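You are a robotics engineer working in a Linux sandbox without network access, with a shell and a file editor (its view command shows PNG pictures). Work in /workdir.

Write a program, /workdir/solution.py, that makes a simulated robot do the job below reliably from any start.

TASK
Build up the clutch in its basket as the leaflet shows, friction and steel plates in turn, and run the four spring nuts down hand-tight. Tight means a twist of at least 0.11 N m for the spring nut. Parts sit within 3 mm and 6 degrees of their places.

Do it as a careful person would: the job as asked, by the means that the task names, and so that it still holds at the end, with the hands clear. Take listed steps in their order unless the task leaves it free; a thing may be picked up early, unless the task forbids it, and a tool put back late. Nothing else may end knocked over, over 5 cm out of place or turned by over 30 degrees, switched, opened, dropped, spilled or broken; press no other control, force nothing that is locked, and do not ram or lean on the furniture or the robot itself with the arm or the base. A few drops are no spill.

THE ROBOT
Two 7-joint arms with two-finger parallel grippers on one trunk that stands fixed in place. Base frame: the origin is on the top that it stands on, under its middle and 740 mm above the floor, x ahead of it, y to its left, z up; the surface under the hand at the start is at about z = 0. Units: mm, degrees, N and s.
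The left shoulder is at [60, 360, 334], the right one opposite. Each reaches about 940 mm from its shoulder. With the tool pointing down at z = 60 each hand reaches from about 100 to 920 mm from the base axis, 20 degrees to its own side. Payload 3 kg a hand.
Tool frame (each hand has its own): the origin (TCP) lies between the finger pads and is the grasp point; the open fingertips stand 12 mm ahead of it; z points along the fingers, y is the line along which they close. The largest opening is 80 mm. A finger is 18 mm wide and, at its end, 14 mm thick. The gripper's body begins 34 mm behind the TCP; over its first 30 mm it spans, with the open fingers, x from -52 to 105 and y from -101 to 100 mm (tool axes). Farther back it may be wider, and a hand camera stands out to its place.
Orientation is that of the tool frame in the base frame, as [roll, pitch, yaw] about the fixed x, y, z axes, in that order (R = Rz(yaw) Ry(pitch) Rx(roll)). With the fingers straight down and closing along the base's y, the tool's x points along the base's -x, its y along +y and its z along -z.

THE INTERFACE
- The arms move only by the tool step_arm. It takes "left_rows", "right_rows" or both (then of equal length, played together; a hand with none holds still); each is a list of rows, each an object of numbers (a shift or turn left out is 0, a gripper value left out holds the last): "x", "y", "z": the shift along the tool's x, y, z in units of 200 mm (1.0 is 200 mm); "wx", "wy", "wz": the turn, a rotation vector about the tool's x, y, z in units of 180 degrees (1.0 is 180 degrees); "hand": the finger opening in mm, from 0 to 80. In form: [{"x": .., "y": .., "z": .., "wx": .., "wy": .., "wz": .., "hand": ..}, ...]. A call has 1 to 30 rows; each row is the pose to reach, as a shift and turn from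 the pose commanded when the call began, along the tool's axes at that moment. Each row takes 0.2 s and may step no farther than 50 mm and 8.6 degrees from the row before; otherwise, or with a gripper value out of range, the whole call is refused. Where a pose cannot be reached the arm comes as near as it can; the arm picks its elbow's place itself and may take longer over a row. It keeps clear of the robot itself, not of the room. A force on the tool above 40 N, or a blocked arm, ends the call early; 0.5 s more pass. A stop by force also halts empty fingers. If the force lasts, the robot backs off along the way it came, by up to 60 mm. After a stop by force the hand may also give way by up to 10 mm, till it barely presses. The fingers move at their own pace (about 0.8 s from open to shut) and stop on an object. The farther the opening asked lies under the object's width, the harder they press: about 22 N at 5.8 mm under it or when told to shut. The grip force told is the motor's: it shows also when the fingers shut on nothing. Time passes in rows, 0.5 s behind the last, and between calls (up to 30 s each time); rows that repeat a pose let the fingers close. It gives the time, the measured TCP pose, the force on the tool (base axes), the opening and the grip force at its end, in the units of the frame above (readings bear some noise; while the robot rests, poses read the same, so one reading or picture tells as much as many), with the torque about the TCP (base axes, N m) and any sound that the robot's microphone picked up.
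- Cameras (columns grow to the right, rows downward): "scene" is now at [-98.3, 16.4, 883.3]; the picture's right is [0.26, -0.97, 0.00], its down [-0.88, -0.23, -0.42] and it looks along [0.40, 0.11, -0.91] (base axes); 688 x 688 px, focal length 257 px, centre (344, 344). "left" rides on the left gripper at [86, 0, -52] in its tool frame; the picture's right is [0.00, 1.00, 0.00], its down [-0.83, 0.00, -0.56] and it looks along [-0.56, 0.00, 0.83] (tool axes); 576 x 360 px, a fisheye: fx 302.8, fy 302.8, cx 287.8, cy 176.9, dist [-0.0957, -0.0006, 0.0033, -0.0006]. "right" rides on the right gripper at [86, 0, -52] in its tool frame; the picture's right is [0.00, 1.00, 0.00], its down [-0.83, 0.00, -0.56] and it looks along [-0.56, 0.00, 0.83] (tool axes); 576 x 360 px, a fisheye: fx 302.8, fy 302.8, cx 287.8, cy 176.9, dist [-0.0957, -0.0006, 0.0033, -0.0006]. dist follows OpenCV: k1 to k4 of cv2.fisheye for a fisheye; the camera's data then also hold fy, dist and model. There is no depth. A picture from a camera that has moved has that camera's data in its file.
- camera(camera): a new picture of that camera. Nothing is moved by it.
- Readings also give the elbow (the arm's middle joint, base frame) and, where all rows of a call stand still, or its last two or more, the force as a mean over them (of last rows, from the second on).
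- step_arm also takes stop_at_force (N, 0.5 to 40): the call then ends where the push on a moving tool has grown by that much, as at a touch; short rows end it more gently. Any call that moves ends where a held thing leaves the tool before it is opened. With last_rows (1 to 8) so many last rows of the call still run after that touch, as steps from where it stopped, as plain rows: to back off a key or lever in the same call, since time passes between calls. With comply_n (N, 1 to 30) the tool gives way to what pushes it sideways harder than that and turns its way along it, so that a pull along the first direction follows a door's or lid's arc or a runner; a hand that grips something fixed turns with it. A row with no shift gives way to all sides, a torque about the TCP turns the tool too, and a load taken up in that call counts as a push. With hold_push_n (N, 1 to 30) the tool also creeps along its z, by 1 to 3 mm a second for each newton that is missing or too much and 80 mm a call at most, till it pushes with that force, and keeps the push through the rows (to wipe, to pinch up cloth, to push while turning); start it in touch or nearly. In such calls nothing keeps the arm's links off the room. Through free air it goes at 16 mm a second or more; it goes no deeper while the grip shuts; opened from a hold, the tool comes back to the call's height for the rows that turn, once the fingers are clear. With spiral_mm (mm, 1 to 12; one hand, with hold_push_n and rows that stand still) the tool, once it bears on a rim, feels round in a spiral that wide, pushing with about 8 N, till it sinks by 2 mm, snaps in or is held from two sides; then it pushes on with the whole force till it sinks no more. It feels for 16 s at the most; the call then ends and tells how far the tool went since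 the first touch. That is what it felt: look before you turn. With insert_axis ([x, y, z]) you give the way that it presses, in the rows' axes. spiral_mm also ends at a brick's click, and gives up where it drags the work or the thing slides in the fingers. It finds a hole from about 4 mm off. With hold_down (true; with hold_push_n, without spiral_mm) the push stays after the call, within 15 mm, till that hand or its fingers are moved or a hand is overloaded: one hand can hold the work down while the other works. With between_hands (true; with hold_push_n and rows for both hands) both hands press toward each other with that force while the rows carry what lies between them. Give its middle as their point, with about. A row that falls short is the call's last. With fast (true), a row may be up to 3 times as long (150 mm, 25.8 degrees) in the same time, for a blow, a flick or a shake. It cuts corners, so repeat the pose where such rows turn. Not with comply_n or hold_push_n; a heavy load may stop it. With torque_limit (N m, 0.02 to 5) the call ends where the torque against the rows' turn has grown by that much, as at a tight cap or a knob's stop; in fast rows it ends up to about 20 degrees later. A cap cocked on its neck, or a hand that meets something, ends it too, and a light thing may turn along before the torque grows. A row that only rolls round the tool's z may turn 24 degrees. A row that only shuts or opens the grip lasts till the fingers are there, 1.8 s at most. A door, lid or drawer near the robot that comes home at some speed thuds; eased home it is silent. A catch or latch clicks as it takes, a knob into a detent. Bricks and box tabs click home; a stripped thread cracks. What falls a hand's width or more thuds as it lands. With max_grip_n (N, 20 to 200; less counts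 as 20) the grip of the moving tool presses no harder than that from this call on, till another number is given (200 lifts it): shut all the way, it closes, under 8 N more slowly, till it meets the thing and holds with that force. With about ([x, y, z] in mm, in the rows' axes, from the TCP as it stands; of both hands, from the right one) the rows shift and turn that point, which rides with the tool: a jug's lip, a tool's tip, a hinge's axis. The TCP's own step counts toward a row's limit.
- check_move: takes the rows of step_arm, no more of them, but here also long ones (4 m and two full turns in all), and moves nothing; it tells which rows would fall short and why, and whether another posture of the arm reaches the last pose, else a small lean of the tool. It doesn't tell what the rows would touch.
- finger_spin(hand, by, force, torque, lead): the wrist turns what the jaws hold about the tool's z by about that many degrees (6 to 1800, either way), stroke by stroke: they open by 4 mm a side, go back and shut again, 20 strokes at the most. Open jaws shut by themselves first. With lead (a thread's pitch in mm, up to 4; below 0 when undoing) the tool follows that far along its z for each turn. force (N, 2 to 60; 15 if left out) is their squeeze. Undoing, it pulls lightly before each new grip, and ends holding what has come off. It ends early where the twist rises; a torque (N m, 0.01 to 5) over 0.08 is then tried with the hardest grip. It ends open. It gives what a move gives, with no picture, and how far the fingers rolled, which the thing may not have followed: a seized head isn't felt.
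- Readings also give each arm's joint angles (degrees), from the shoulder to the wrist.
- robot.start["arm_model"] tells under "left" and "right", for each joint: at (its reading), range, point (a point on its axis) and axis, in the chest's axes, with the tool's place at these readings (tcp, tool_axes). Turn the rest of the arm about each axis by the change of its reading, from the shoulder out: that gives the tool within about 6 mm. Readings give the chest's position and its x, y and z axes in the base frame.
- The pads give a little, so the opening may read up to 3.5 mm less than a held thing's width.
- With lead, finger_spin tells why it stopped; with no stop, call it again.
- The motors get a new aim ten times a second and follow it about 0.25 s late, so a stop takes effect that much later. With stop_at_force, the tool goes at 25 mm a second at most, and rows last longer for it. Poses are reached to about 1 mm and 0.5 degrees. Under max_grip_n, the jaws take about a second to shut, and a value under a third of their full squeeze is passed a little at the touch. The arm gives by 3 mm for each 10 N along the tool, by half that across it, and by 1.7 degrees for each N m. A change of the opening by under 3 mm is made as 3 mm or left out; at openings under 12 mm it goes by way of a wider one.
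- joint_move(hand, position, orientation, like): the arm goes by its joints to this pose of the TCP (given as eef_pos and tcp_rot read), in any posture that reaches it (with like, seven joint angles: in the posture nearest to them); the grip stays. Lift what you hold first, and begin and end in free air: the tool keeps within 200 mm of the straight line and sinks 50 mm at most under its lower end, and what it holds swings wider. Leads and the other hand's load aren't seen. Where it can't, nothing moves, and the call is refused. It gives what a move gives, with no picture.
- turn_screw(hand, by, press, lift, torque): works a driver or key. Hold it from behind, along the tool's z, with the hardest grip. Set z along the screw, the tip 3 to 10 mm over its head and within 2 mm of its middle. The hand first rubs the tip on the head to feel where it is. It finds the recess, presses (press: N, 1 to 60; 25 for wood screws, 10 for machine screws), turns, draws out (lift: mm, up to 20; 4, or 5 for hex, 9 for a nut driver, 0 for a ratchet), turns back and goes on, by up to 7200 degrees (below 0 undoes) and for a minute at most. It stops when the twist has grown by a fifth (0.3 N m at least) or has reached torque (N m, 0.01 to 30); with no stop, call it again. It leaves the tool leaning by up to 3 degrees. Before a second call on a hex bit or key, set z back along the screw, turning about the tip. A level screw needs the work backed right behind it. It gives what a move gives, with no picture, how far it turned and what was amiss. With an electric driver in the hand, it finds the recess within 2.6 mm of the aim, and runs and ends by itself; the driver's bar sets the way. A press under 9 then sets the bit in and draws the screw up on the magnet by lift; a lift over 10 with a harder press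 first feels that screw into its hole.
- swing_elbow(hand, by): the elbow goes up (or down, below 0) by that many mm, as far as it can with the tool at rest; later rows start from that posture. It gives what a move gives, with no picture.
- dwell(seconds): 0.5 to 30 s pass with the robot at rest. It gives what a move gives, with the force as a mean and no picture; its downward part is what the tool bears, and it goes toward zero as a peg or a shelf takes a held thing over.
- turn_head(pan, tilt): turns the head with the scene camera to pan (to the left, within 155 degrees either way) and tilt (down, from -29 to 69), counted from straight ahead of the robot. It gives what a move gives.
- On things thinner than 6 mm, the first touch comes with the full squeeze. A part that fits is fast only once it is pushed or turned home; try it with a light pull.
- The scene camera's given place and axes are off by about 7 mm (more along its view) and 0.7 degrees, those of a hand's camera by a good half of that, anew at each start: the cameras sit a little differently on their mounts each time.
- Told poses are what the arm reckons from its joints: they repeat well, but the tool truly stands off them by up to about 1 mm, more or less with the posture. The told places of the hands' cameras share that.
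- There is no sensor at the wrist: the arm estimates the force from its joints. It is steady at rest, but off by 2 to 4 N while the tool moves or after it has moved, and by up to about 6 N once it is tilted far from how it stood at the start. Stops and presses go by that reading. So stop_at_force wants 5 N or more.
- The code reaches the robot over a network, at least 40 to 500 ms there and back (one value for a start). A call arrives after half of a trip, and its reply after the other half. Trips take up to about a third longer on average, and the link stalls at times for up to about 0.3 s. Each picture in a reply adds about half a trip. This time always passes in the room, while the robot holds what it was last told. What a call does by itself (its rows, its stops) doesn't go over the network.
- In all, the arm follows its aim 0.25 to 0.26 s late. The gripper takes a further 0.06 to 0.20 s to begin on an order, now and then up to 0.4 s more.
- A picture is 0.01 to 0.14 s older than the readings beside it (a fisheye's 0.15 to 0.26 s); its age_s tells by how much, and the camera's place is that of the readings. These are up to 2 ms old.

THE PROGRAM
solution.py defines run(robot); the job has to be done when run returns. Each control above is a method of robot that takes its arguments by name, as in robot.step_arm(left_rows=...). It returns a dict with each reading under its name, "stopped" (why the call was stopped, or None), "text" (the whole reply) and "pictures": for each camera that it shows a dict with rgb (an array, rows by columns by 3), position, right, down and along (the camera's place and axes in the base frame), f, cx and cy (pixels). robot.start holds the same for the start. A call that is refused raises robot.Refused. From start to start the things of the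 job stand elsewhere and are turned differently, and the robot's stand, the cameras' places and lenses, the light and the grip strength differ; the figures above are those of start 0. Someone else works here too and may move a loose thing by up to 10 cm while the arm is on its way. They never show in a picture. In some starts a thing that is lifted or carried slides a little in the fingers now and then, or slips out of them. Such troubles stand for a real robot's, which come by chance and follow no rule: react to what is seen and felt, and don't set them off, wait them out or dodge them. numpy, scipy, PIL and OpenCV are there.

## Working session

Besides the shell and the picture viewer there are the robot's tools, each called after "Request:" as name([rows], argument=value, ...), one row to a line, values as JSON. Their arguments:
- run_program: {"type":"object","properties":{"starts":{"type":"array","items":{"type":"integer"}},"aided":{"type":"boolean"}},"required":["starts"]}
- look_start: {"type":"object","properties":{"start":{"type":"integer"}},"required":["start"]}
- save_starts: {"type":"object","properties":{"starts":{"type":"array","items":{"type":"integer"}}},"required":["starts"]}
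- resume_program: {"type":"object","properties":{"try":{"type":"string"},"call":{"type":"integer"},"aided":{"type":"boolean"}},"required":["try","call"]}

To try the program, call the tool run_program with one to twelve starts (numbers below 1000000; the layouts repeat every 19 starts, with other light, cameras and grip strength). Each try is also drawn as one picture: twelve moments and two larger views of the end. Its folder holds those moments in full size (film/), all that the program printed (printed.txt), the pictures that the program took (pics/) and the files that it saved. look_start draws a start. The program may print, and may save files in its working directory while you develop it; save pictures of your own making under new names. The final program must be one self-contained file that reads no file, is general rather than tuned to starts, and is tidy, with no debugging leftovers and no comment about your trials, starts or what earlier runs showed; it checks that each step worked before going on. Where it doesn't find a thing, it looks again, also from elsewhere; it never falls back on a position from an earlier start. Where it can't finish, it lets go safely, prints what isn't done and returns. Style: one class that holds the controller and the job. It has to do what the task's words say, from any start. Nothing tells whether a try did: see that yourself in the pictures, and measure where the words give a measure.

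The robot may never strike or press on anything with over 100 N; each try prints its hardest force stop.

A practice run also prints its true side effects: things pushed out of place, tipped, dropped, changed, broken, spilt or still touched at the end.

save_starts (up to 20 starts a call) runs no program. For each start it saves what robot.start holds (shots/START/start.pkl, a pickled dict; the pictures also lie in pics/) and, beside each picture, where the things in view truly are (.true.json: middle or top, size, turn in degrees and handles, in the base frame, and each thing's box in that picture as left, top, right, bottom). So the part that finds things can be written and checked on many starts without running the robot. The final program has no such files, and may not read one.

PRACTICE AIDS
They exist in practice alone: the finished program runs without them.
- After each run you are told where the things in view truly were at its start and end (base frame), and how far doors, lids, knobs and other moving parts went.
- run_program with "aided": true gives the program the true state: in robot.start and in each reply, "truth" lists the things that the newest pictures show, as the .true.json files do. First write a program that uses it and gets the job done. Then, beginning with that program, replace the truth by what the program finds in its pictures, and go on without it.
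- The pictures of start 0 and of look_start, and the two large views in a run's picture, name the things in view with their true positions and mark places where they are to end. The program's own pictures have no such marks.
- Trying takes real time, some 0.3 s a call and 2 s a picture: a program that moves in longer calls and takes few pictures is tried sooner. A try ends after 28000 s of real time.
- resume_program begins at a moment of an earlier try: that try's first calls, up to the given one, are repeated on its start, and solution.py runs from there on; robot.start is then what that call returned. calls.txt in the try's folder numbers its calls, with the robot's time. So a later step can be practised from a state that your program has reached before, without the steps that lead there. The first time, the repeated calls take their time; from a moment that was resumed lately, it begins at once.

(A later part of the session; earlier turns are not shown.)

```bash
cd /workdir; cmp solution.py sol_049.py && echo same; wc -l src/*.py; ls runs | tail -15; ls runs/049_start136; cat runs/049_start136/printed.txt
```

```text
same
   91 src/a_geometry.py
  157 src/b_parts.py
  206 src/c_pictures.py
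  139 src/d_room.py
  354 src/e_job.py
  598 src/f_work.py
 1545 total
048_start129
048_start130
048_start131
049_start132
049_start133
049_start134
049_start135
049_start136
049_start137
049_start138
049_start139
049_start140
049_start141
049_start142
049_start143
calls.txt
film
film.png
pics
printed.txt
solution.py
Setback: the nut could not be fitted.
Setback: the nut could not be fitted.
The clutch is built up and its nuts are tight.
```

```bash
cd /workdir; cat src/e_job.py
```

```text
class ClutchJob:
    """The controller of both arms and the job: find each part, fetch it, fit it and check that it sits."""

    def __init__(self, robot):
        self.robot, self.state = robot, robot.start
        self.aim = {hand: self.told(hand) for hand in PARKS}
        self.base = {hand: np.add(robot.start['arm_model'][hand]['point'][0], robot.start['chest position'])
                     for hand in PARKS}
        self.mount = {hand: np.eye(4) for hand in PARKS}
        self.parked = set()
        self.site = None
        self.floor = np.zeros(MAP_SIZE, np.float32)
        self.seen_site = {}
        self.loose = []
        self.last_seen = {}
        self.fallen = set()
        self.misses = []
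        self.fitted = []
        self.load = None

    # ------------------------------------------------------------ moving

    def told(self, hand):
        T = pose(*self.state[f'{hand}_eef_pos'])
        T[:3, :3] = Rotation.from_euler('xyz', self.state[f'{hand}_tcp_rot'], degrees=True).as_matrix()
        return T

    def width(self, hand):
        return self.state[f'{hand}_grip_width']

    def obey(self, hand, reply):
        """Takes over the reply to a call in which the robot chose the hand's way itself."""
        self.state = reply
        self.aim[hand] = self.told(hand)

    def rows(self, hand, path, opening=None):
        extra = {} if opening is None else {'hand': float(np.clip(opening, 0, 80))}
        changes = [numbers(inverse(self.aim[hand]) @ T) / np.repeat([200, 180], 3) for T in path]
        return {f'{hand}_rows': [dict(zip(('x', 'y', 'z', 'wx', 'wy', 'wz'), c.tolist()), **extra) for c in changes]}

    def move(self, hand, *goals, pace=40.0, opening=None, rest=0, **options):
        """Goes straight from goal to goal, pace mm a row; tells whether the hand got through."""
        path = line([self.aim[hand], *goals], pace)
        path += path[-1:] * rest
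        self.parked.discard(hand)
        for rows in (path[i:i + 30] for i in range(0, len(path), 30)):
            self.state = self.robot.step_arm(**self.rows(hand, rows, opening), **options)
            told, passed = self.told(hand), [self.aim[hand], *rows]
            lag = numbers(inverse(rows[-1]) @ told)
            if self.state['stopped']:
                self.aim[hand] = min(line(passed, 0.2), key=lambda T: np.linalg.norm(T[:3, 3] - told[:3, 3]))
                return False
            if np.abs(lag).max() > 2.5 and any('out of reach' in key for key in self.state):
                self.aim[hand] = told
                return False
            # Rows count from the pose last commanded, which is never told: the readings keep its estimate true.
            whole, last = (np.linalg.norm(T[:3, 3] - rows[-1][:3, 3]) for T in (passed[0], passed[-2]))
            settled = whole > 3 and last < 13
            self.aim[hand] = rows[-1] @ pose(*lag * 0.5 * settled)
        return True

    def press(self, hand, goals, force, **options):
        """Goes through the poses while the hand pushes along its fingers; the arm gives, so its aim ends deeper."""
        rows = self.rows(hand, line([self.aim[hand], *goals], 10))
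        self.obey(hand, self.robot.step_arm(**rows, hold_push_n=force, **options))
        self.aim[hand] = self.aim[hand] @ pose(z=ARM_GIVE * force)

    def rise(self, hand, by, **options):
        return self.move(hand, nudged(self.aim[hand], 0, 0, by), **options)

    def set_fingers(self, hand, opening):
        self.move(hand, self.aim[hand], opening=opening)

    def around(self, hand, T):
        """A pose as distance and bearing from the arm's base, height, the wrist's turn from that bearing, and pitch."""
        x, y = T[:2, 3] - self.base[hand][:2]
        bearing, fingers = np.degrees(np.arctan2(y, x)), (pose(rz=-heading(T)) @ T)[:3, 2]
        return np.array([np.hypot(x, y), bearing, T[2, 3], wrap(MIRROR[hand] * (heading(T) - bearing) - 45) + 45,
                         np.degrees(np.arctan2(-fingers[0], -fingers[2]))])

    def from_around(self, hand, distance, bearing, z, turn, pitch):
        x, y = self.base[hand][:2] + distance * pose(rz=bearing)[:2, 0]
        return tool(x, y, z, bearing + MIRROR[hand] * turn, pitch)

    def arc(self, hand, first, last, pace):
        """Poses from one to the other that swing round the arm's base and keep the wrist within its range."""
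        a, b = self.around(hand, first), self.around(hand, last)
        if first is self.aim[hand]:
            wound = -self.state[f'{hand}_joint angles'][6]
            a[3] = wound + wrap(a[3] - wound)
        change = np.abs(b - a)
        length = np.linalg.norm([change[0], np.radians(change[1]) * max(a[0], b[0]), change[2]])
        count = int(max(length, 5 * np.hypot((b - a) @ [0, 1, 0, MIRROR[hand], 0], change[4])) / pace) + 1
        return [self.from_around(hand, *p) for p in np.linspace(a, b, count + 1)[1:-1]] + [last]

    def travel(self, hand, goal, opening=None):
        """Goes up, over to above the goal and down to it, no higher than the things on the way demand."""
        heights = self.heights()
        heights = widened(heights * (heights < TRUNK), 12)
        body = np.vstack([hand_points(w) for w in (self.width(hand), opening or self.width(hand))])
        if self.load is not None:
            body = np.vstack([body, carry(self.load.held, PARTS[self.load.kind].points)])
        path = [self.aim[hand], *self.arc(hand, self.aim[hand], goal, 32)]
        need = np.array([np.clip(12 - room(heights, T, body), 0, 200) for T in path])
        index = np.arange(len(path))
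        need = np.maximum(need, np.maximum(need[np.maximum(index - 1, 0)], need[np.minimum(index + 1, index[-1])]))
        lifts = np.max(need - 14 * abs(index[:, None] - index), axis=1)
        path = [nudged(T, 0, 0, lift) for T, lift in zip(path, lifts)]
        if lifts[0] > 10 and not self.move(hand, path[0], pace=25 if self.load is None else 12):
            return False
        return self.move(hand, *path[1:], path[-1], goal, opening=opening, rest=1)

    def can_reach(self, hand, goals, opening):
        """Whether the arm can go through these poses, if need be after taking up a fresh posture."""
        self.make_way(hand)
        if np.abs(self.state[f'{hand}_joint angles'])[[2, 4]].max() > 55:
            self.park(hand)
        path = [T for first, last in zip([self.aim[hand], *goals], goals) for T in self.arc(hand, first, last, 200)]
        try:
            if 'every row is in reach' in self.robot.check_move(**self.rows(hand, path[-30:], opening))['text']:
                return True
        except self.robot.Refused:
            pass
        if hand in self.parked:
            return False
        self.park(hand)
        return self.can_reach(hand, goals, opening)

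    def park(self, hand):
        """Takes the hand out of the way and gives the arm its plain posture, with the elbow up."""
        if hand in self.parked:
            return
        home, (_, bearing, _, turn, _) = self.from_around(hand, *PARKS[hand]), PARKS[hand]
        if not self.travel(hand, home):
            self.rise(hand, max(230 - self.aim[hand][2, 3], 0), pace=20)
        if self.aim[hand][2, 3] > 150:
            angles = Rotation.from_matrix(home[:3, :3]).as_euler('xyz', degrees=True).tolist()
            with suppress(self.robot.Refused):
                self.obey(hand, self.robot.joint_move(hand=hand, position=home[:3, 3].tolist(), orientation=angles,
                                                      like=[MIRROR[hand] * bearing, -25, 0, 140, 0, 65, -turn]))
        self.parked.add(hand)

    def make_way(self, hand):
        self.park('left' if hand == 'right' else 'right')

    # ------------------------------------------------------------ what is where

    def set_site(self, basket):
        """Fixes the frame of the basket's axis at table height, and with it the map of the board."""
        self.site = pose(*basket[:2, 3], rz=wrap(heading(basket), 90))
        self.seen_site = dict.fromkeys(PARKS, self.site)
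        self.fitted = [Record(kind='basket', pose=pose(z=PARTS['basket'].height / 2))]
        self.floor[:] = 0
        for x0, x1, y0, y1, top in BOXES:
            paint(self.floor, carry(self.site, block(x0, x1, y0, y1, 0, 0, 1000)), top)
        for x, y, radius, top in POSTS:
            paint(self.floor, carry(self.site, circle(x, y, radius)), top)
        paint(self.floor, carry(self.site, block(-70, 70, -70, 70, 0, 0, 1000)), 26)
        paint(self.floor, carry(self.site, circle(0, 0, 69)), 42)
        paint(self.floor, circle(0, 0, 52), TRUNK)
        paint(self.floor, block(-150, 800, -750, -468, 0, 0, 2000), 140)

    def to_do(self):
        return STEPS[len(self.fitted[1:]):]

    def solids(self):
        return [(PARTS[thing.kind], self.site @ thing.pose) for thing in self.fitted]

    def heights(self, *ignore):
        """The height map of the board with all that stands on it."""
        heights = self.floor.copy()
        for part, T in self.solids():
            faces = carry(T, part.faces)
            np.maximum.at(heights, cells(faces), np.float32(faces[:, 2]))
        for thing in [t for t in self.loose if not any(t is other for other in ignore)]:
            points = carry(thing.pose, PARTS[thing.kind].points)
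            for top in np.unique(np.ceil(points[:, 2])) if PARTS[thing.kind].radius > 30 else [points[:, 2].max()]:
                paint(heights, points[points[:, 2] > top - 1] if PARTS[thing.kind].radius > 30 else points, top)
        return heights

    # ------------------------------------------------------------ seeing

    def look(self, hand):
        picture = self.robot.camera(camera=hand)['pictures'][hand]
        view = prepare(picture, CAMERA @ self.mount[hand], self.width(hand))
        view.eye, view.hand = inverse(view.told @ self.mount[hand]), hand
        return view

    def look_from(self, hand, lookout):
        self.make_way(hand)
        self.travel(hand, self.from_around(hand, *lookout), opening=80)
        return self.look(hand)

    def find_basket(self, views):
        part, found = PARTS['basket'], []
        for view in views:
            plane = ground(view, level=25)
            for (x, y, _), _ in list(zip(*seeds(plane, part, plane.known)))[:2]:
                guesses = [pose(x, y, part.height / 2, rz=yaw) for yaw in range(-20, 21, 5)]
                _, T = max((match(view, part, T, 24, (-12, -4, 4, 12), 2.6) for T in guesses), key=lambda m: m[0])
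                share, T = refine(view, part, T, (5, 5, 5, 0.5, 0.5, 3), 5)
                found.append((share * np.mean(in_sight(view, carry(view.eye @ T, part.points))), T))
        share, T = max(found, key=lambda f: f[0], default=(0, None))
        return T if share > 0.25 else None

    def calibrate(self, hand):
        """Finds how the camera sits on the hand, from pictures of the basket all round."""
        distance, bearing = self.around(hand, self.site)[:2]
        distance = max(distance, 350)
        for higher in (0, 25):
            views = [self.look_from(hand, (distance, bearing, z + higher, turn, pitch))
                     for z, turn, pitch in ((135, 0, 30), (130, -80, 0), (120, 45, 0), (145, 160, 0))]
            if self.solve_mount(hand, views):
                return views
        raise RuntimeError(f'the {hand} camera cannot be set up on the basket')

    def solve_mount(self, hand, views):
        part, basket = PARTS['basket'], self.site @ self.fitted[0].pose
        matrix, vector = [], []
        for view in views:
            view.eye = inverse(view.told)
            seen = refine(view, part, match(view, part, basket, 24, range(-16, 17, 4), 3)[1], (4, 4, 4, 1, 1, 2), 5)[1]
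            matrix.append(np.c_[-view.told[:3, :3], np.eye(3)[:, :2]])
            vector.append(seen[:3, 3] - basket[:3, 3])
        first = np.linalg.lstsq(np.vstack(matrix), np.concatenate(vector), rcond=None)[0]
        mount, basket = pose(*first[:3]), nudged(basket, *first[3:])

        def placed(x, i):
            """x: the changes of the mount (6), of the basket (4) and of each picture's own pose (6 each)."""
            camera = views[i].told @ pose(*x[10 + 6 * i:16 + 6 * i]) @ mount @ pose(*x[:6])
            return inverse(camera) @ nudged(basket, *x[6:9], 0, 0, x[9])

        spread = [3] * 3 + [0.5] * 3 + [2, 2, 0.5, 2] + ([0.35] * 3 + [0.1] * 3) * len(views)
        for reach in (7, 3):
            x, shares = fit([(view, part, partial(placed, i=i), ()) for i, view in enumerate(views)], spread, reach)
            mount, basket = mount @ pose(*x[:6]), nudged(basket, *x[6:9], 0, 0, x[9])
        if shares.min() < 0.3:
            return False
        self.mount[hand] = mount
        if hand == 'right':
            self.set_site(basket)
        return True

    def locate(self, view, kind, point, reach, votes=None):
        """The likeliest way in which a part of this kind lies on the line of sight to a point low down on it.

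        One picture can mislead about a slim part: the votes of earlier ones for each of its ways count, too.
        """
        part, camera, tries = PARTS[kind], inverse(view.eye)[:3, 3], []
        near = height_at(self.floor, np.vstack([circle(*point[:2], r) for r in np.arange(0, part.radius + 15, 3)]))
        turns = [way for way in ways(kind) if part.slim or kind in self.fallen or lean(way) < 1]
        for level in np.intersect1d(near, [0, BOARD, RACK][:2 + (part.radius > 15)]):
            for index, way in enumerate(turns):
                up = -foot(part, way)
                x, y, _ = camera + (point - camera) * (level + min(up, 12) - camera[2]) / (point[2] - camera[2])
                score, T = match(view, part, pose(x, y, level + up) @ way, reach)
                tries.append((score - 0.3 * self.misfit(part, T), index, T))
        count = 2 + 4 * (kind in self.fallen) if part.radius > 15 else 4 if votes is None else len(turns)
        shares, poses = np.zeros(len(turns)), {}
        for _, index, T in sorted(tries, key=lambda t: -t[0])[:count]:
            share, T = refine(view, part, T, (2, 2, 0.3, 0.3, 0.3, 6))
            share -= 0.15 * self.misfit(part, T) + 0.05 * (lean(T) > 135)
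            if share > shares[index]:
                shares[index], poses[index] = share, T
        if not poses:
            return Record(share=0)
        votes = shares + (0 if votes is None or part.radius > 15 else 0.6 * votes)
        best = max(poses, key=lambda index: votes[index])
        return Record(kind=kind, pose=poses[best], share=shares[best], votes=votes, stray=False,
                      range=np.linalg.norm(poses[best][:3, 3] - camera))

    def misfit(self, part, T):
        """Whether the part would float over the board's map or be sunk into it."""
        points = carry(T, part.points)
        under = height_at(self.floor, points if part.radius > 15 else T[:3, 3] + circle(0, 0, 3)).max()
        sunk = height_at(self.floor, T[:3, 3] + 0.7 * (points - T[:3, 3])) > foot(part, T) + 3
        return under < foot(part, T) - 3 or np.mean(sunk) > 0.06

    def listed(self, kind):
        return [thing for thing in self.loose if thing.kind == kind]

    def missing(self, kind):
        return sum(step.kind == kind for step in self.to_do()) - len(self.listed(kind))

    def recheck(self, view, thing):
        """Finds a known thing anew in a picture, or else strikes it off the list."""
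        part = PARTS[thing.kind]
        if thing.stray:
            share, T = refine(view, part, thing.pose, (0.7, 0.7, 0.7, 1, 1, 1), 3, self.solids())
            found = Record(share=share, pose=T)
        else:
            point = thing.pose[:3, 3] - [0, 0, max(part.height / 2 - 12, 0)]
            found = self.locate(view, thing.kind, point, 6, thing.votes)
        if found.share > (0.16 if lean(thing.pose) > 45 or thing.stray else 0.24):
            vars(thing).update(vars(found))
        else:
            self.forget(thing)

    def notice(self, view, wanted=None):
        """Brings the list of loose things up to date with a picture."""
        camera = inverse(view.eye)[:3, 3]
        for thing in list(self.loose):
            distance = np.linalg.norm(thing.pose[:3, 3] - camera)
            if thing is wanted or distance < 0.75 * thing.range and self.clear_view(view, thing):
                self.recheck(view, thing)
        for large in (True, False):
            kinds = {s.kind for s in self.to_do() if (PARTS[s.kind].radius > 15) == large}
            if any(self.missing(kind) > 0 for kind in kinds):
                self.discover(view, [kind for kind in PARTS if kind in kinds], large)

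    def discover(self, view, kinds, large):
        """Lists things of these kinds that a picture shows beside the known ones; a blot goes to its best match."""
        plane, offers = ground(view), []
        free = self.unexplained(view, plane.points, large)
        for kind in kinds:
            for point, likeness in list(zip(*seeds(plane, PARTS[kind], free)))[:7]:
                if np.mean(plane.known[np.linalg.norm(plane.points - point, axis=-1) < PARTS[kind].radius + 3]) > 0.85:
                    found = self.locate(view, kind, point, 8)
                    if found.share > 0.25 and found.share + likeness > PARTS[kind].proof:
                        offers.append((found.share + likeness, found))
        for _, found in sorted(offers, key=lambda offer: -offer[0]):
            radius = PARTS[found.kind].radius
            close = [t for t in self.loose if apart(t.pose, found.pose) < max(radius, PARTS[t.kind].radius) + 4]
            if all(PARTS[t.kind].radius < radius - 10 for t in close):
                self.loose = [t for t in self.loose if not any(t is c for c in close)] + [found]
                found.votes *= 0
                self.recheck(view, found)

    def forget(self, thing):
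        self.loose = [t for t in self.loose if t is not thing]

    def clear_view(self, view, thing):
        """Whether the thing, if it is still there, shows well in the picture."""
        others = [(PARTS[t.kind], view.eye @ t.pose) for t in self.loose if 0 < apart(t.pose, thing.pose) < 120]
        others.append((PARTS['basket'], view.eye @ self.site @ self.fitted[0].pose))
        sight = thing.pose[:3, 3] - inverse(view.eye)[:3, 3]
        points = carry(view.eye @ thing.pose, PARTS[thing.kind].points)
        return -sight[2] > 0.55 * np.linalg.norm(sight) and np.mean(in_sight(view, points, others)) > 0.9

    def unexplained(self, view, points, large):
        """Which points lie in the work area and are not hidden by a known thing (with large: by a large one)."""
        taken = np.zeros_like(view.valid)
        things = [(PARTS[t.kind], t.pose) for t in self.loose if PARTS[t.kind].radius > 15 or not large]
        for part, T in things + self.solids():
            pixels = project(view, carry(view.eye @ T, part.points[::3]))
            pixels = pixels[np.abs(pixels - [view.cx, view.cy]).max(1) < 2 * view.f]
            if len(pixels):
                cv2.fillConvexPoly(taken, cv2.convexHull(np.int32(pixels)), 1)
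        free = sample(taken, project(view, carry(view.eye, points)), cv2.INTER_NEAREST) == 0
        free &= (height_at(self.floor, points) < 22) & (points[..., 0] > 0) & (points[..., 1] < 660)
        for middle, radius in [(base[:2], 92) for base in self.base.values()] + [((0, 0), 75)]:
            free &= np.linalg.norm(points[..., :2] - middle, axis=-1) > radius
        return free
```

```bash
cd /workdir; cat src/f_work.py
```

```text
    def survey(self):
        """Finds the basket, sets up both cameras on it and lists the loose parts."""
        views = [self.look_from('right', lookout) for lookout in LOOKOUTS['right']]
        basket = self.find_basket(views[::-1][:2])
        for lookout in MORE_LOOKOUTS['right']:
            if basket is None:
                basket = self.find_basket([self.look_from('right', lookout)])
        if basket is None:
            raise RuntimeError('the basket is not to be found')
        self.set_site(basket)
        views += self.calibrate('right')[:1]
        views += [self.look_from('left', lookout) for lookout in LOOKOUTS['left']] + self.calibrate('left')[:1]
        self.take_stock(views)

    def take_stock(self, views):
        """Lists the loose parts afresh; the tall ones have to be known before a hand goes low."""
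        self.loose = []
        for view in views:
            view.eye = inverse(view.told @ self.mount[view.hand])
            self.notice(view)
        for kind in ('hub', 'pressure plate'):
            if self.missing(kind) > 0:
                self.search(kind)

    def search(self, kind):
        """Looks round, beginning where one was seen last, until a loose part of this kind is known."""
        lookouts = [(hand, lookout) for hand in PARKS for lookout in LOOKOUTS[hand] + MORE_LOOKOUTS[hand]]
        near = self.last_seen.get(kind, self.site @ pose(y=250 if PARTS[kind].radius > 50 else -300))
        lookouts.sort(key=lambda at: apart(self.from_around(at[0], *at[1]) @ CAMERA, near)
                      + 150 * (at[0] in self.parked))
        if self.missing(kind) > 0 and apart(near, self.site) < 80 + PARTS[kind].radius:
            self.find_stray(kind)
        for hand, lookout in lookouts:
            if not self.listed(kind):
                self.notice(self.look_from(hand, lookout))
        if not self.listed(kind):
            self.find_stray(kind)
        return self.listed(kind)

    def find_stray(self, kind, seat=None):
        """Looks for a part that has fallen on or against the assembly; lists it, unless it is right over the seat."""
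        part, reach = PARTS[kind], 95 + 1.2 * PARTS[kind].radius
        distance, bearing = self.around('right', self.site)[:2]
        self.loose = [t for t in self.loose if t.kind != kind or apart(t.pose, self.site) > reach]
        if self.missing(kind) <= 0:
            return False
        views = [self.look_from('right', (max(distance, 350), bearing, 185, turn, pitch))
                 for turn, pitch in ((0, 20), (-80, 0), (70, 0), (160, 0))]
        share, T = seek(views, kind, rests(part, self.heights(), self.site[:3, 3], reach), self.solids())
        if share < 0.25 or seat is not None and apart(T, seat) < 5 and lean(T) < 15:
            return False
        self.loose = [t for t in self.loose if apart(t.pose, T) > part.radius or t.pose[2, 3] < foot(part, T)]
        self.loose.append(Record(kind=kind, pose=T, range=0, stray=True))
        return True

    # ------------------------------------------------------------ planning

    def strain(self, hand, T, opening=20):
        """A rough cost of a pose for the arm; infinite where it is plainly out of reach."""
        fingers, turn = T[:3, 2], self.around(hand, T)[3]
        to_shoulder = self.base[hand] - T[:3, 3] + 207 * fingers
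        aside = to_shoulder - (to_shoulder @ fingers) * fingers
        to_shoulder -= 88 * aside / np.linalg.norm(aside)
        stretch, level = np.linalg.norm(to_shoulder), np.hypot(*to_shoulder[:2])
        gap = min(np.linalg.norm(carry(T, point) - [*base[:2], FOOT_HEIGHT]) - distance
                  for point, distance in KEEP_OFF + [((0, side * (opening / 2 + 15), -10), 136) for side in (-1, 1)]
                  for base in self.base.values())
        if not (215 < stretch < 700 and -105 < turn < 195 and gap > -6):
            return np.inf
        forearm = np.arctan2(to_shoulder[2], level) + np.arccos((stretch ** 2 + 47600) / (786 * stretch))
        wrist = 78 + np.degrees(np.arcsin(fingers[:2] @ to_shoulder[:2] / level) - forearm)
        if wrist < -10:
            return np.inf
        return (12 * ((turn - 35) / 120) ** 2 + 0.4 * max(260 - stretch, stretch - 640, 0) + max(18 - wrist, 0)
                + 1.5 * max(12 - gap, 0) + 12 * max(1 - gap, 0) + 14 * (hand == 'left'))

    def level(self, thing):
        """The pose that a thing's grasps are laid out on; the hand then leans with the thing."""
        return levelled(PARTS[thing.kind], thing.pose) if thing.stray else thing.pose

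    def grasp(self, thing, heights, yaw, pitch, forth, aside):
        """One way to take a thing, or None where the hand has no room.

        forth, aside: how far the hand stands off the thing's middle, across the pads and along the way they shut.
        """
        part, grip, (x, y, z) = PARTS[thing.kind], GRIPS[thing.kind], thing.pose[:3, 3]
        width, tips, slack, level = grip.width, grip.tips, grip.slack, self.level(thing)
        off = abs(wrap(yaw - facing(level), 90))
        askew, thin = 0.4 * off * lying(level), thing.kind == 'washer'
        if thing.kind == 'lifter' and off < 22:
            width, askew = LIFTER_WAIST, 9.0
        if part.slim and lean(level) > 45 and abs(pose(rz=yaw)[:3, 1] @ level[:3, 2]) < 0.7:
            T, slack = tool(x, y, z, yaw, pitch) @ pose(z=-10.3), 2.0
        else:
            if lying(level):
                width, tips, slack = part.height, 3.0, 7.0
            corner = 8.6 * np.cos(np.radians(pitch)) + 9 * abs(np.sin(np.radians(pitch)))
            low = np.clip(height_at(self.floor, level[:3, 3]), foot(part, level), foot(part, level) + 1.5)
            T = tool(x, y, low + tips + corner, yaw, pitch) @ pose(z=8.6 - TIP)
        T = thing.pose @ inverse(level) @ nudged(T, *forth * pose(rz=yaw)[:3, 0])
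        if lean(T) < 115:
            return None
        for margin in (1, 0.5):
            opening = width + askew + margin * (grip.opening - grip.width) + 2 * abs(aside)
            body = np.vstack([hand_points(width), hand_points(opening)[len(PALM):]])
            lift = max(0.5 - room_behind(heights[0], T @ pose(y=aside), body), 0)
            if lift <= slack + 2.5 * (thing.stray and not thin):
                held, T = inverse(nudged(T, 0, 0, lift)) @ thing.pose, nudged(T @ pose(y=aside), 0, 0, lift)
                tight = sum(room_behind(wider, T, body) < 0 for wider in heights[1:]) + 4 * (1 - margin)
                cost = ((0.4 + 2 * thin) * abs(pitch) + 3 * lift + 12 * tight + 8 * askew + 5 * abs(forth)
                        + 2 * abs(aside))
                return Record(pose=T, held=held, yaw=yaw, pitch=pitch, offset=(forth, aside), body=body, cost=cost,
                              opening=min(opening, 80), width=width + askew / 2, play=3 + askew / 2)
        return None

    def grasps(self, thing, heights):
        """The ways in which either hand may take a thing, the best first."""
        part, level, found = PARTS[thing.kind], self.level(thing), []
        if lying(level):
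            yaws = facing(level) + np.add.outer(range(0, 360, 90), (0, -22, 22)).ravel()
        else:
            spacing = 45 if thing.kind == 'lifter' else part.period or 15
            yaws = facing(level) + GRIPS[thing.kind].turn + np.arange(0, 360, spacing)
        steepest = 60 if part.radius < 15 or overturned(thing) else 40 * (thing.kind not in RINGS)
        styles = [(pitch, 0, 0) for pitch in PITCHES if abs(pitch) <= steepest]
        if part.slim and min(self.around(hand, level)[0] for hand in PARKS) < 135:
            # Close to an arm's foot, one finger may have to rake the thing in.
            styles += [(pitch, 0, aside) for pitch in PITCHES[4:7] for aside in (-18, 18)]
        if thing.stray and part.radius < 20:
            styles += [(pitch, forth, 0) for pitch in (0, 18, 30, -20) for forth in (-7.5, -4, 4, 7.5)]
        for yaw, (pitch, *offset) in product(yaws, styles):
            take = self.grasp(thing, heights, yaw, pitch, *offset)
            for hand in PARKS if take else ():
                again = sum(miss.hand == hand and apart(miss.pose, take.pose) < 15 and abs(wrap(miss.yaw - yaw)) < 25
                            and abs(miss.pitch - pitch) < 12 for miss in self.misses)
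                cost = take.cost + 40 * again + self.strain(hand, take.pose, take.opening)
                found.append(Record(**{**vars(take), 'cost': cost}, hand=hand, thing=thing))
        return sorted((take for take in found if take.cost < np.inf), key=lambda take: take.cost)

    def support(self, step):
        """The fitted part that locates a step's part."""
        return [thing for thing in self.fitted if thing.kind == step.on][-1]

    def seat(self, step, support):
        """A step's part in its place, given the pose of the part that locates it."""
        x, y, _ = carry(pose(*support[:2, 3], rz=heading(support)), [*step.place, 0])
        return pose(x, y, step.foot + PARTS[step.kind].height / 2, rz=heading(support))

    def hand_at(self, step, support, held, yaw):
        """The hand's pose, turned near yaw, that sets the held part in its place."""
        part, seat = PARTS[step.kind], self.seat(step, support)
        twist = heading(tool(0, 0, 0, yaw) @ held) - heading(seat)
        return seat @ pose(rz=twist - (wrap(twist, part.period) if part.period else 0)) @ inverse(held)

    def way_in(self, step, take):
        """The hand's pose with the part in its place, for a part held upright from above.

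        A smaller part that had fallen on the assembly gets none: it is first set down and looked at on the board.
        """
        doubtful = take.thing.stray and PARTS[step.kind].radius < 40
        if lean(take.held) < 174 or doubtful or step.kind == 'nut' and take.hand == 'left':
            return None
        support = self.seen_site[take.hand] @ self.support(step).pose
        goals = [self.hand_at(step, support, take.held, heading(self.site) + GRIPS[step.kind].turn + yaw)
                 for yaw in range(0, 360, 90)]
        goal = min(goals, key=lambda T: self.strain(take.hand, T))
        return goal if self.strain(take.hand, goal) < np.inf else None

    def spare_places(self, thing):
        """The nearest free places from which the right hand could take a thing from above."""
        part, turn, found = PARTS[thing.kind], heading(self.site) + GRIPS[thing.kind].turn, []
        for x, y, z in carry(self.site, SMALL_PLACES if part.radius < 40 else LARGE_PLACES):
            there, margin = pose(x, y, z), max(part.radius + 12, 34)
            if (min(self.strain('right', tool(x, y, z + 30, turn + yaw)) for yaw in range(0, 360, 90)) < 10
                    and height_at(self.floor, circle(x, y, max(part.radius + 2, 16))).max() < z + 1
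                    and all(apart(t.pose, there) > (30 if t is thing else PARTS[t.kind].radius + margin)
                            for t in self.loose)):
                found.append(there)
        return sorted(found, key=lambda there: apart(there, thing.pose))[:6]

    def way_down(self, take, heights, places, stand):
        """The hand's pose that sets a part down at one of the places, standing or lying.

        An overturned plate is stood just past its edge, so that it topples the right way up, or laid where it has room.
        """
        kind, part, best, least = take.thing.kind, PARTS[take.thing.kind], None, np.inf
        topple = stand and overturned(take.thing)
        if overturned(take.thing):
            tilts = [TOPPLING_LEAN if stand else 180]
        else:
            tilts = [90] if part.slim and not stand else [0, 180] if kind == 'spring' else [0]
        for pitch in TOPPLING_PITCHES if topple else PITCHES:
            off = min(abs(lean(tool(0, 0, 0, 0, pitch) @ take.held) - tilt) for tilt in tilts)
            if off > (11 if part.radius < 10 else 5):
                continue
            for place, yaw in product(places, range(0, 360, 30 if part.radius < 30 else 15)):
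                P = tool(0, 0, 0, yaw, pitch) @ take.held
                x, y = P[:2, 3] - 0.8 * part.radius * P[:2, 2] * topple
                T = tool(*place[:3, 3] - [x, y, foot(part, P)], yaw, pitch)
                outward = P[:3, 2] @ pose(rz=self.around('right', T)[1])[:3, 0]
                cost = (self.strain(take.hand, T) + 0.3 * abs(pitch) + 2 * off + 0.04 * apart(T, take.pose)
                        + (0 if stand else 40 * (1 - (abs(outward) if kind == 'spring' else outward)))
                        + (abs(wrap(heading(P) - heading(self.site), part.period)) if part.period else 0)
                        - 0.3 * apart(T, self.site) * overturned(take.thing))
                lift = max(1 - room_behind(heights, T, take.body), 0) if cost < least else np.inf
                if lift < 3 + 20 * topple and cost + 8 * lift < least:
                    best, least = nudged(T, 0, 0, lift), cost + 8 * lift
        return best

    def maps(self, *ignore):
        heights = self.heights(*ignore)
        return [widened(heights, margin) for margin in (1, 3, 5)]

    def plan(self, things, step=None):
        """How to fit one of the things at once, else how to set it down better; None if none can be taken."""
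        options = []
        for thing in things:
            heights, places = self.maps(thing), self.spare_places(thing)
            options += [(take, heights[2], places) for take in self.grasps(thing, heights)]
        options.sort(key=lambda option: option[0].cost)
        for aim in ('fit', 'stand', 'lay')[step is None:]:
            refused = []
            for take, heights, places in options:
                if sum(other.thing is take.thing and other.hand == take.hand for other in refused) > 15:
                    continue
                goal = self.way_in(step, take) if aim == 'fit' else self.way_down(take, heights, places, aim == 'stand')
                if goal is not None:
                    above = backed(take.pose, LOOK_HEIGHT)
                    if self.can_reach(take.hand, [above, take.pose, above, nudged(goal, 0, 0, 50), goal], take.opening):
                        return Record(**vars(take), aim=aim, goal=goal)
                    refused.append(take)
        return None

    def plan_clearing(self, things):
        """How to take away the neighbour that is most in the way of the things."""
        def hindrance(other):
            gain = sum(len(self.grasps(t, self.maps(t, other))) - n for t, n in zip(things, counts) if t is not other)
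            return gain - min(apart(t.pose, other.pose) for t in things if t is not other) / 200

        counts = [len(self.grasps(thing, self.maps(thing))) for thing in things]
        others = [t for t in self.loose if any(0 < apart(t.pose, wanted.pose) < 140 for wanted in things)]
        return next(filter(None, (self.plan([other]) for other in sorted(others, key=hindrance, reverse=True))), None)

    # ------------------------------------------------------------ handling

    def lower(self, hand, *goals, pace=2, force=6):
< truncated lines 247-319 >
....opening, origin=take.pose, hand=hand)
        if not self.holding(hand, take.play):
            self.let_go(hand)
            return False
        self.load.width = self.width(hand)
        self.load.held = self.measure_hold(far, self.look(hand), PARTS[thing.kind], thing.pose)
        return True

    def measure_hold(self, far, near, part, seen):
        """The part's pose in the hand, from the pictures before and after gripping; the fingers have centred it."""
        hand = self.told(near.hand)
        held = inverse(hand) @ seen
        centring = pose(y=-held[1, 3])

        def before(x):
            return hand @ nudged(held, *x[:6])

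        def after(x):
            return nudged(centring @ held, x[0] + x[6], x[7], x[2], x[3], x[4], x[5] + x[8])

        sights = [(far, part, lambda x: far.eye @ before(x), ()),
                  (near, part, lambda x: near.eye @ hand @ after(x), ())]
        return after(fit(sights, (1.5, 1.5, 0.7, 0.4, 0.4, 1.5, 0.2 + 0.5 * (part.radius > 30), 0.5, 2))[0])

    def has_slid(self, view):
        """Whether the picture shows the load slid down or twisted in the fingers; if so, books its new hold."""
        part, hand = PARTS[self.load.kind], self.told(view.hand)
        tries = [match(view, part, nudged(hand @ self.load.held, rz=twist), 1.5, np.arange(-14, 1))
                 for twist in ((-6, -3, 0, 3, 6) if part.period else (0,))]
        share, T = refine(view, part, max(tries, key=lambda found: found[0])[1], (0.7, 0.7, 1.5, 2.5, 2.5, 2), 3.5)
        slid = share > refine(view, part, hand @ self.load.held, HOLD_SPREAD, 3.5)[0] + 0.08
        if slid:
            self.load.held = inverse(hand) @ T
        return slid

    def set_down(self, hand, goal):
        """Carries the load to a free place and leaves it there."""
        kind = self.load.kind
        if not self.bring(hand, backed(goal, 20)):
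            return
        gap = self.lower(hand, nudged(goal, 0, 0, -0.5))
        if not self.keeps_hold(hand) or gap > 2 and not self.state['stopped']:
            return
        thing = Record(kind=kind, pose=self.told(hand) @ self.load.held, range=0, stray=False)
        thing.votes = np.array([0.15 * (way[:3, 2] @ thing.pose[:3, 2] > 0.9) for way in ways(kind)])
        self.load.opening += 8 * (PARTS[kind].radius < 10)
        self.let_go(hand)
        self.last_seen[kind] = thing.pose
        self.loose.append(thing)
        self.notice(self.look(hand), thing)

    def sight_assembly(self, view, kind, placed, spread):
        """Fits one part and the assembly to a picture; updates the assembly, gives the part's share and pose."""
        site = self.seen_site[view.hand]
        guides = [thing for thing in self.fitted if any(thing.kind == step.on for step in STEPS)]
        solids = [(PARTS[t.kind], view.eye @ site @ t.pose, t) for t in self.fitted]
        solids.append((PARTS[kind], view.eye @ placed, None))

        def shifted(x):
            return nudged(site, *x[6:9], 0, 0, x[9])

        def moved(x, i):
            return nudged(guides[i].pose, *x[10 + 3 * i:12 + 3 * i], 0, 0, 0, x[12 + 3 * i])

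        def sight(kind, thing, where):
            return view, PARTS[kind], lambda x: view.eye @ where(x), [(p, T) for p, T, t in solids if t is not thing]

        sights = [sight(kind, None, lambda x: nudged(placed, *x[:6]))]
        sights += [sight(t.kind, t, lambda x, i=i: shifted(x) @ moved(x, i)) for i, t in enumerate(guides)]
        x, shares = fit(sights, [*spread, 1.5, 1.5, 0.4, 0.7] + [0.01] * 3 + [0.2, 0.2, 0.5] * (len(guides) - 1), 3.5)
        self.seen_site[view.hand] = shifted(x)
        for i, thing in enumerate(guides):
            thing.pose = moved(x, i)
        return Record(pose=nudged(placed, *x[:6]), share=shares[0])

    def insert(self, hand, step, goal):
        """Brings the load over its place, lines it up by eye and feels it in; tells whether it is down."""
        yaw, hover = heading(goal), step.entry + 4 - step.foot
        if not self.bring(hand, nudged(goal, 0, 0, ARRIVAL - step.foot)):
            return False
        for _ in range(3):
            self.move(hand, nudged(goal, 0, 0, hover), pace=5, stop_at_force=6, rest=1)
            if not self.keeps_hold(hand):
                return False
            view = self.look(hand)
            if self.has_slid(view) and step.kind == 'nut':
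                break
            seen = self.sight_assembly(view, step.kind, self.told(hand) @ self.load.held, HOLD_SPREAD)
            self.load.held = inverse(self.told(hand)) @ seen.pose
            goal = self.hand_at(step, self.seen_site[hand] @ self.support(step).pose, self.load.held, yaw)
            # Where the fingertips would come down on the assembly, they stop short and the part drops the rest.
            rest = max(step.ledge + TIP + 1.5 - goal[2, 3], THREAD_LENGTH * (step.kind == 'nut'), 0)
            push = 2.5 * (rest == 0 or step.kind == 'nut')
            bottom = nudged(goal, 0, 0, rest - push)
            gap = self.lower(hand, nudged(goal, 0, 0, hover - 1.5), bottom, force=8) - push
            if gap > 1.8 and self.holding(hand):
                gap = self.lower(hand, bottom, pace=1, force=13) - push
            if gap > 1.8 and self.holding(hand):
                self.press(hand, [self.aim[hand]] * 3, 8, spiral_mm=2.5)
                gap = self.told(hand)[2, 3] - goal[2, 3] - rest
            if gap <= 1.8:
                if gap < -0.8 and not push:
                    self.rise(hand, 1.3)
                return True
        self.move(hand, nudged(goal, 0, 0, ARRIVAL - step.foot), pace=8)
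        return False

    def straddle(self, hand, goal):
        """Sets the open fingers straight round a nut again, from above if they have drifted off it."""
        if apart(self.aim[hand], goal) > 4 or self.width(hand) < GRIPS['nut'].width:
            self.rise(hand, 20, pace=6)
            self.move(hand, nudged(goal, 0, 0, 20), opening=26, rest=3)
        self.lower(hand, goal)

    def tighten(self, hand, step):
        """Runs the nut down till it has resisted twice and pulls it up with the hardest grip; tells if it resisted."""
        hub = self.seen_site[hand] @ self.support(step).pose
        (x, y, _), z, stops = self.seat(step, hub)[:3, 3], step.ledge + TIP + 3.5, 0
        # A weak grip may not carry the whole twist; the last stroke then makes up the rest.
        for torque in [NUT_TORQUE] * 6 + [0.75 * NUT_TORQUE] * 4:
            if stops < 2:
                self.obey(hand, self.robot.finger_spin(hand=hand, by=720, torque=torque, lead=THREAD_PITCH))
                stops += 'twist' in (self.state['stopped'] or '')
                self.straddle(hand, tool(x, y, z, heading(self.aim[hand])))
        self.obey(hand, self.robot.finger_spin(hand=hand, by=150, force=60, torque=2 * NUT_TORQUE))
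        self.straddle(hand, tool(x, y, z, heading(self.aim[hand])))
        if not stops:
            return False
        # For the last stroke one fingertip bears on the lifter's boss, which takes load off the nut.
        outward = np.degrees(np.arctan2(y - hub[1, 3], x - hub[0, 3]))
        yaw = min(outward + 90, outward - 90, key=lambda yaw: self.strain(hand, tool(x, y, z, yaw)))
        first, last = tool(x, y, z - 2, yaw + 40), tool(x, y, z - 2, yaw - 40)
        if self.move(hand, *self.arc(hand, self.aim[hand], nudged(first, 0, 0, 2), 35), first, opening=25, rest=1):
            self.set_fingers(hand, 0)
            self.press(hand, [first] * 4 + [last], 18)
        return True

    def sits(self, view, step):
        """Whether the picture shows the step's part in its place; if so, books it as fitted."""
        seat = self.seat(step, self.seen_site[view.hand] @ self.support(step).pose)
        seen = self.sight_assembly(view, step.kind, seat, (0.8, 0.8, 1.5, 1.5, 1.5, 2))
        there, seat = inverse(self.seen_site[view.hand]) @ seen.pose, self.seat(step, self.support(step).pose)
        high, least = there[2, 3] - seat[2, 3], -1.1 if PARTS[step.kind].radius > 55 else -2
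        if seen.share < 0.27 or apart(there, seat) > 2.5 or lean(there) > 4.5 or not least < high < 1.8:
            return False
        self.fitted.append(Record(kind=step.kind, pose=pose(*there[:2, 3], seat[2, 3], rz=heading(there))))
        return True

    def perched(self, view, step):
        """The step's part, if the picture shows it caught above its place (a nut: anywhere on its stud)."""
        part, site, least = PARTS[step.kind], self.seen_site[view.hand], -2 if step.kind == 'nut' else 1.5
        seat = self.seat(step, site @ self.support(step).pose)
        heights = np.arange(least, step.entry + 4 - step.foot, 2)
        tries = sorted((match(view, part, seat @ way, 6, heights) for way in ways(step.kind) if lean(way) < 1),
                       key=lambda found: -found[0])
        others = [(PARTS[t.kind], site @ t.pose) for t in self.fitted]
        share, T = max((refine(view, part, T, (1.5, 1.5, 2, 5, 5, 4), 4, others) for _, T in tries[:3]),
                       key=lambda found: found[0])
        high, near = T[2, 3] - seat[2, 3], apart(T, seat) < 3 + part.radius / 8
        return Record(kind=step.kind, pose=T, high=high) if share > 0.3 and high > least and near else None

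    def settle(self, hand, step, goal):
        """Lays the open fingertips on a caught plate and twists it to and fro till it drops."""
        top = nudged(goal, 0, 0, step.foot + PARTS[step.kind].height + TIP - goal[2, 3])
        self.move(hand, nudged(top, 0, 0, 30), opening=80, pace=10, rest=1)
        self.lower(hand, top)
        for turn in (12, -24, 12):
            self.press(hand, [nudged(self.aim[hand], rz=turn)] * 4, 6)
        self.move(hand, nudged(top, 0, 0, 30), pace=8)

    def take_again(self, hand, step, goal, thing, view):
        """Grips a part that is caught above its place as it was held before, tilted with it."""
        part, grip = PARTS[step.kind], GRIPS[step.kind]
        level = pose(*thing.pose[:3, 3], rz=heading(thing.pose))
        twist = wrap(heading(level) + grip.turn - heading(goal), part.period) if part.period and grip.turn else 0
        height = level[2, 3] - part.height / 2 + grip.tips + grip.slack / 2 + TIP
        take = Record(pose=thing.pose @ inverse(level) @ tool(*level[:2, 3], height, heading(goal) + twist),
                      width=grip.width, play=3, opening=grip.opening)
        self.move(hand, nudged(take.pose, 0, 0, 20), opening=take.opening, pace=10, rest=1)
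        return height - TIP > step.ledge and self.grip(hand, thing, take, view)

    def install(self, hand, step, goal):
        """Fits the load and makes sure of it; a part that is caught on the way in, or has slipped, is helped on."""
        on_thread = False
        for _ in range(4):
            firm = step.kind != 'nut'
            if self.load is not None and (on_thread or self.insert(hand, step, goal)):
                firm = firm or self.tighten(hand, step)
                self.let_go(hand, max(135 - self.aim[hand][2, 3], 30))
            elif self.load is not None or self.find_stray(step.kind, goal):
                return
            self.make_way(hand)
            for height, turn in ((135, 0), (150, 35), (150, -35)):
                self.travel(hand, nudged(goal, 0, 0, max(height - goal[2, 3], 30), 0, 0, turn))
                view = self.look(hand)
                if firm and self.sits(view, step):
                    return
                self.notice(view)
                thing = self.perched(view, step)
                if thing is not None:
                    break
            else:
                self.find_stray(step.kind)
                return
            on_thread = step.kind == 'nut' and thing.high < THREAD_LENGTH + 1.5
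            if not self.take_again(hand, step, goal, thing, view) and step.kind in RINGS:
                self.settle(hand, step, goal)

    # ------------------------------------------------------------ the job

    def work_on(self, step):
        """One go at a step: fits its part, or at least brings that nearer."""
        things = self.search(step.kind)
        if not things:
            raise RuntimeError(f'no {step.kind} is to be found')
        strays = [thing for thing in things if thing.stray]
        plan = self.plan(strays, step) or self.plan(things, step) or self.plan_clearing(things)
        if plan is None:
            raise RuntimeError(f'no {step.kind} can be taken')
        if not self.pick(plan):
            return
        if plan.aim == 'fit':
            self.install(plan.hand, step, plan.goal)
        else:
            self.set_down(plan.hand, plan.goal)
        self.put_back()

    def put_back(self):
        """Empties the hand: what it still holds goes back to where it came from, or else straight down."""
        if self.load is not None and self.keeps_hold(self.load.hand):
            with suppress(self.robot.Refused):
                self.set_down(self.load.hand, self.load.origin)
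        if self.load is not None:
            hand, self.last_seen[self.load.kind] = self.load.hand, self.told(self.load.hand)
            self.lower(hand, nudged(self.aim[hand], 0, 0, TIP - self.aim[hand][2, 3]), pace=4)
            self.let_go(hand)

    def start_afresh(self, step):
        """After a setback: looks over the board again, and sees whether the step's part is at its place after all."""
        self.take_stock([self.look_from(hand, lookout) for hand in PARKS for lookout in LOOKOUTS[hand]])
        grip, (x, y, _) = GRIPS[step.kind], self.seat(step, self.site @ self.support(step).pose)[:3, 3]
        goals = [tool(x, y, step.foot + grip.tips + TIP, heading(self.site) + grip.turn + yaw)
                 for yaw in range(0, 360, 90)]
        self.install('right', step, min(goals, key=partial(self.strain, 'right')))
        self.put_back()

    def build(self):
        """Works through the steps that are left."""
        while steps := self.to_do():
            for _ in range(16):
                self.work_on(steps[0])
                if len(self.to_do()) < len(steps):
                    break
            else:
                raise RuntimeError(f'the {steps[0].kind} could not be fitted')

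    def run(self):
        surveyed = False
        for _ in range(6):
            try:
                if surveyed:
                    self.start_afresh(self.to_do()[0])
                else:
                    self.survey()
                surveyed = True
                self.build()
                break
            except (RuntimeError, ValueError, self.robot.Refused) as trouble:
                print(f'Setback: {trouble}.')
                self.put_back()
        for hand in PARKS:
            self.park(hand)
        if self.to_do():
            print('Not finished. Still to fit:', ', '.join(step.kind for step in self.to_do()))
        else:
            print('The clutch is built up and its nuts are tight.')


def run(robot):
    ClutchJob(robot).run()
```

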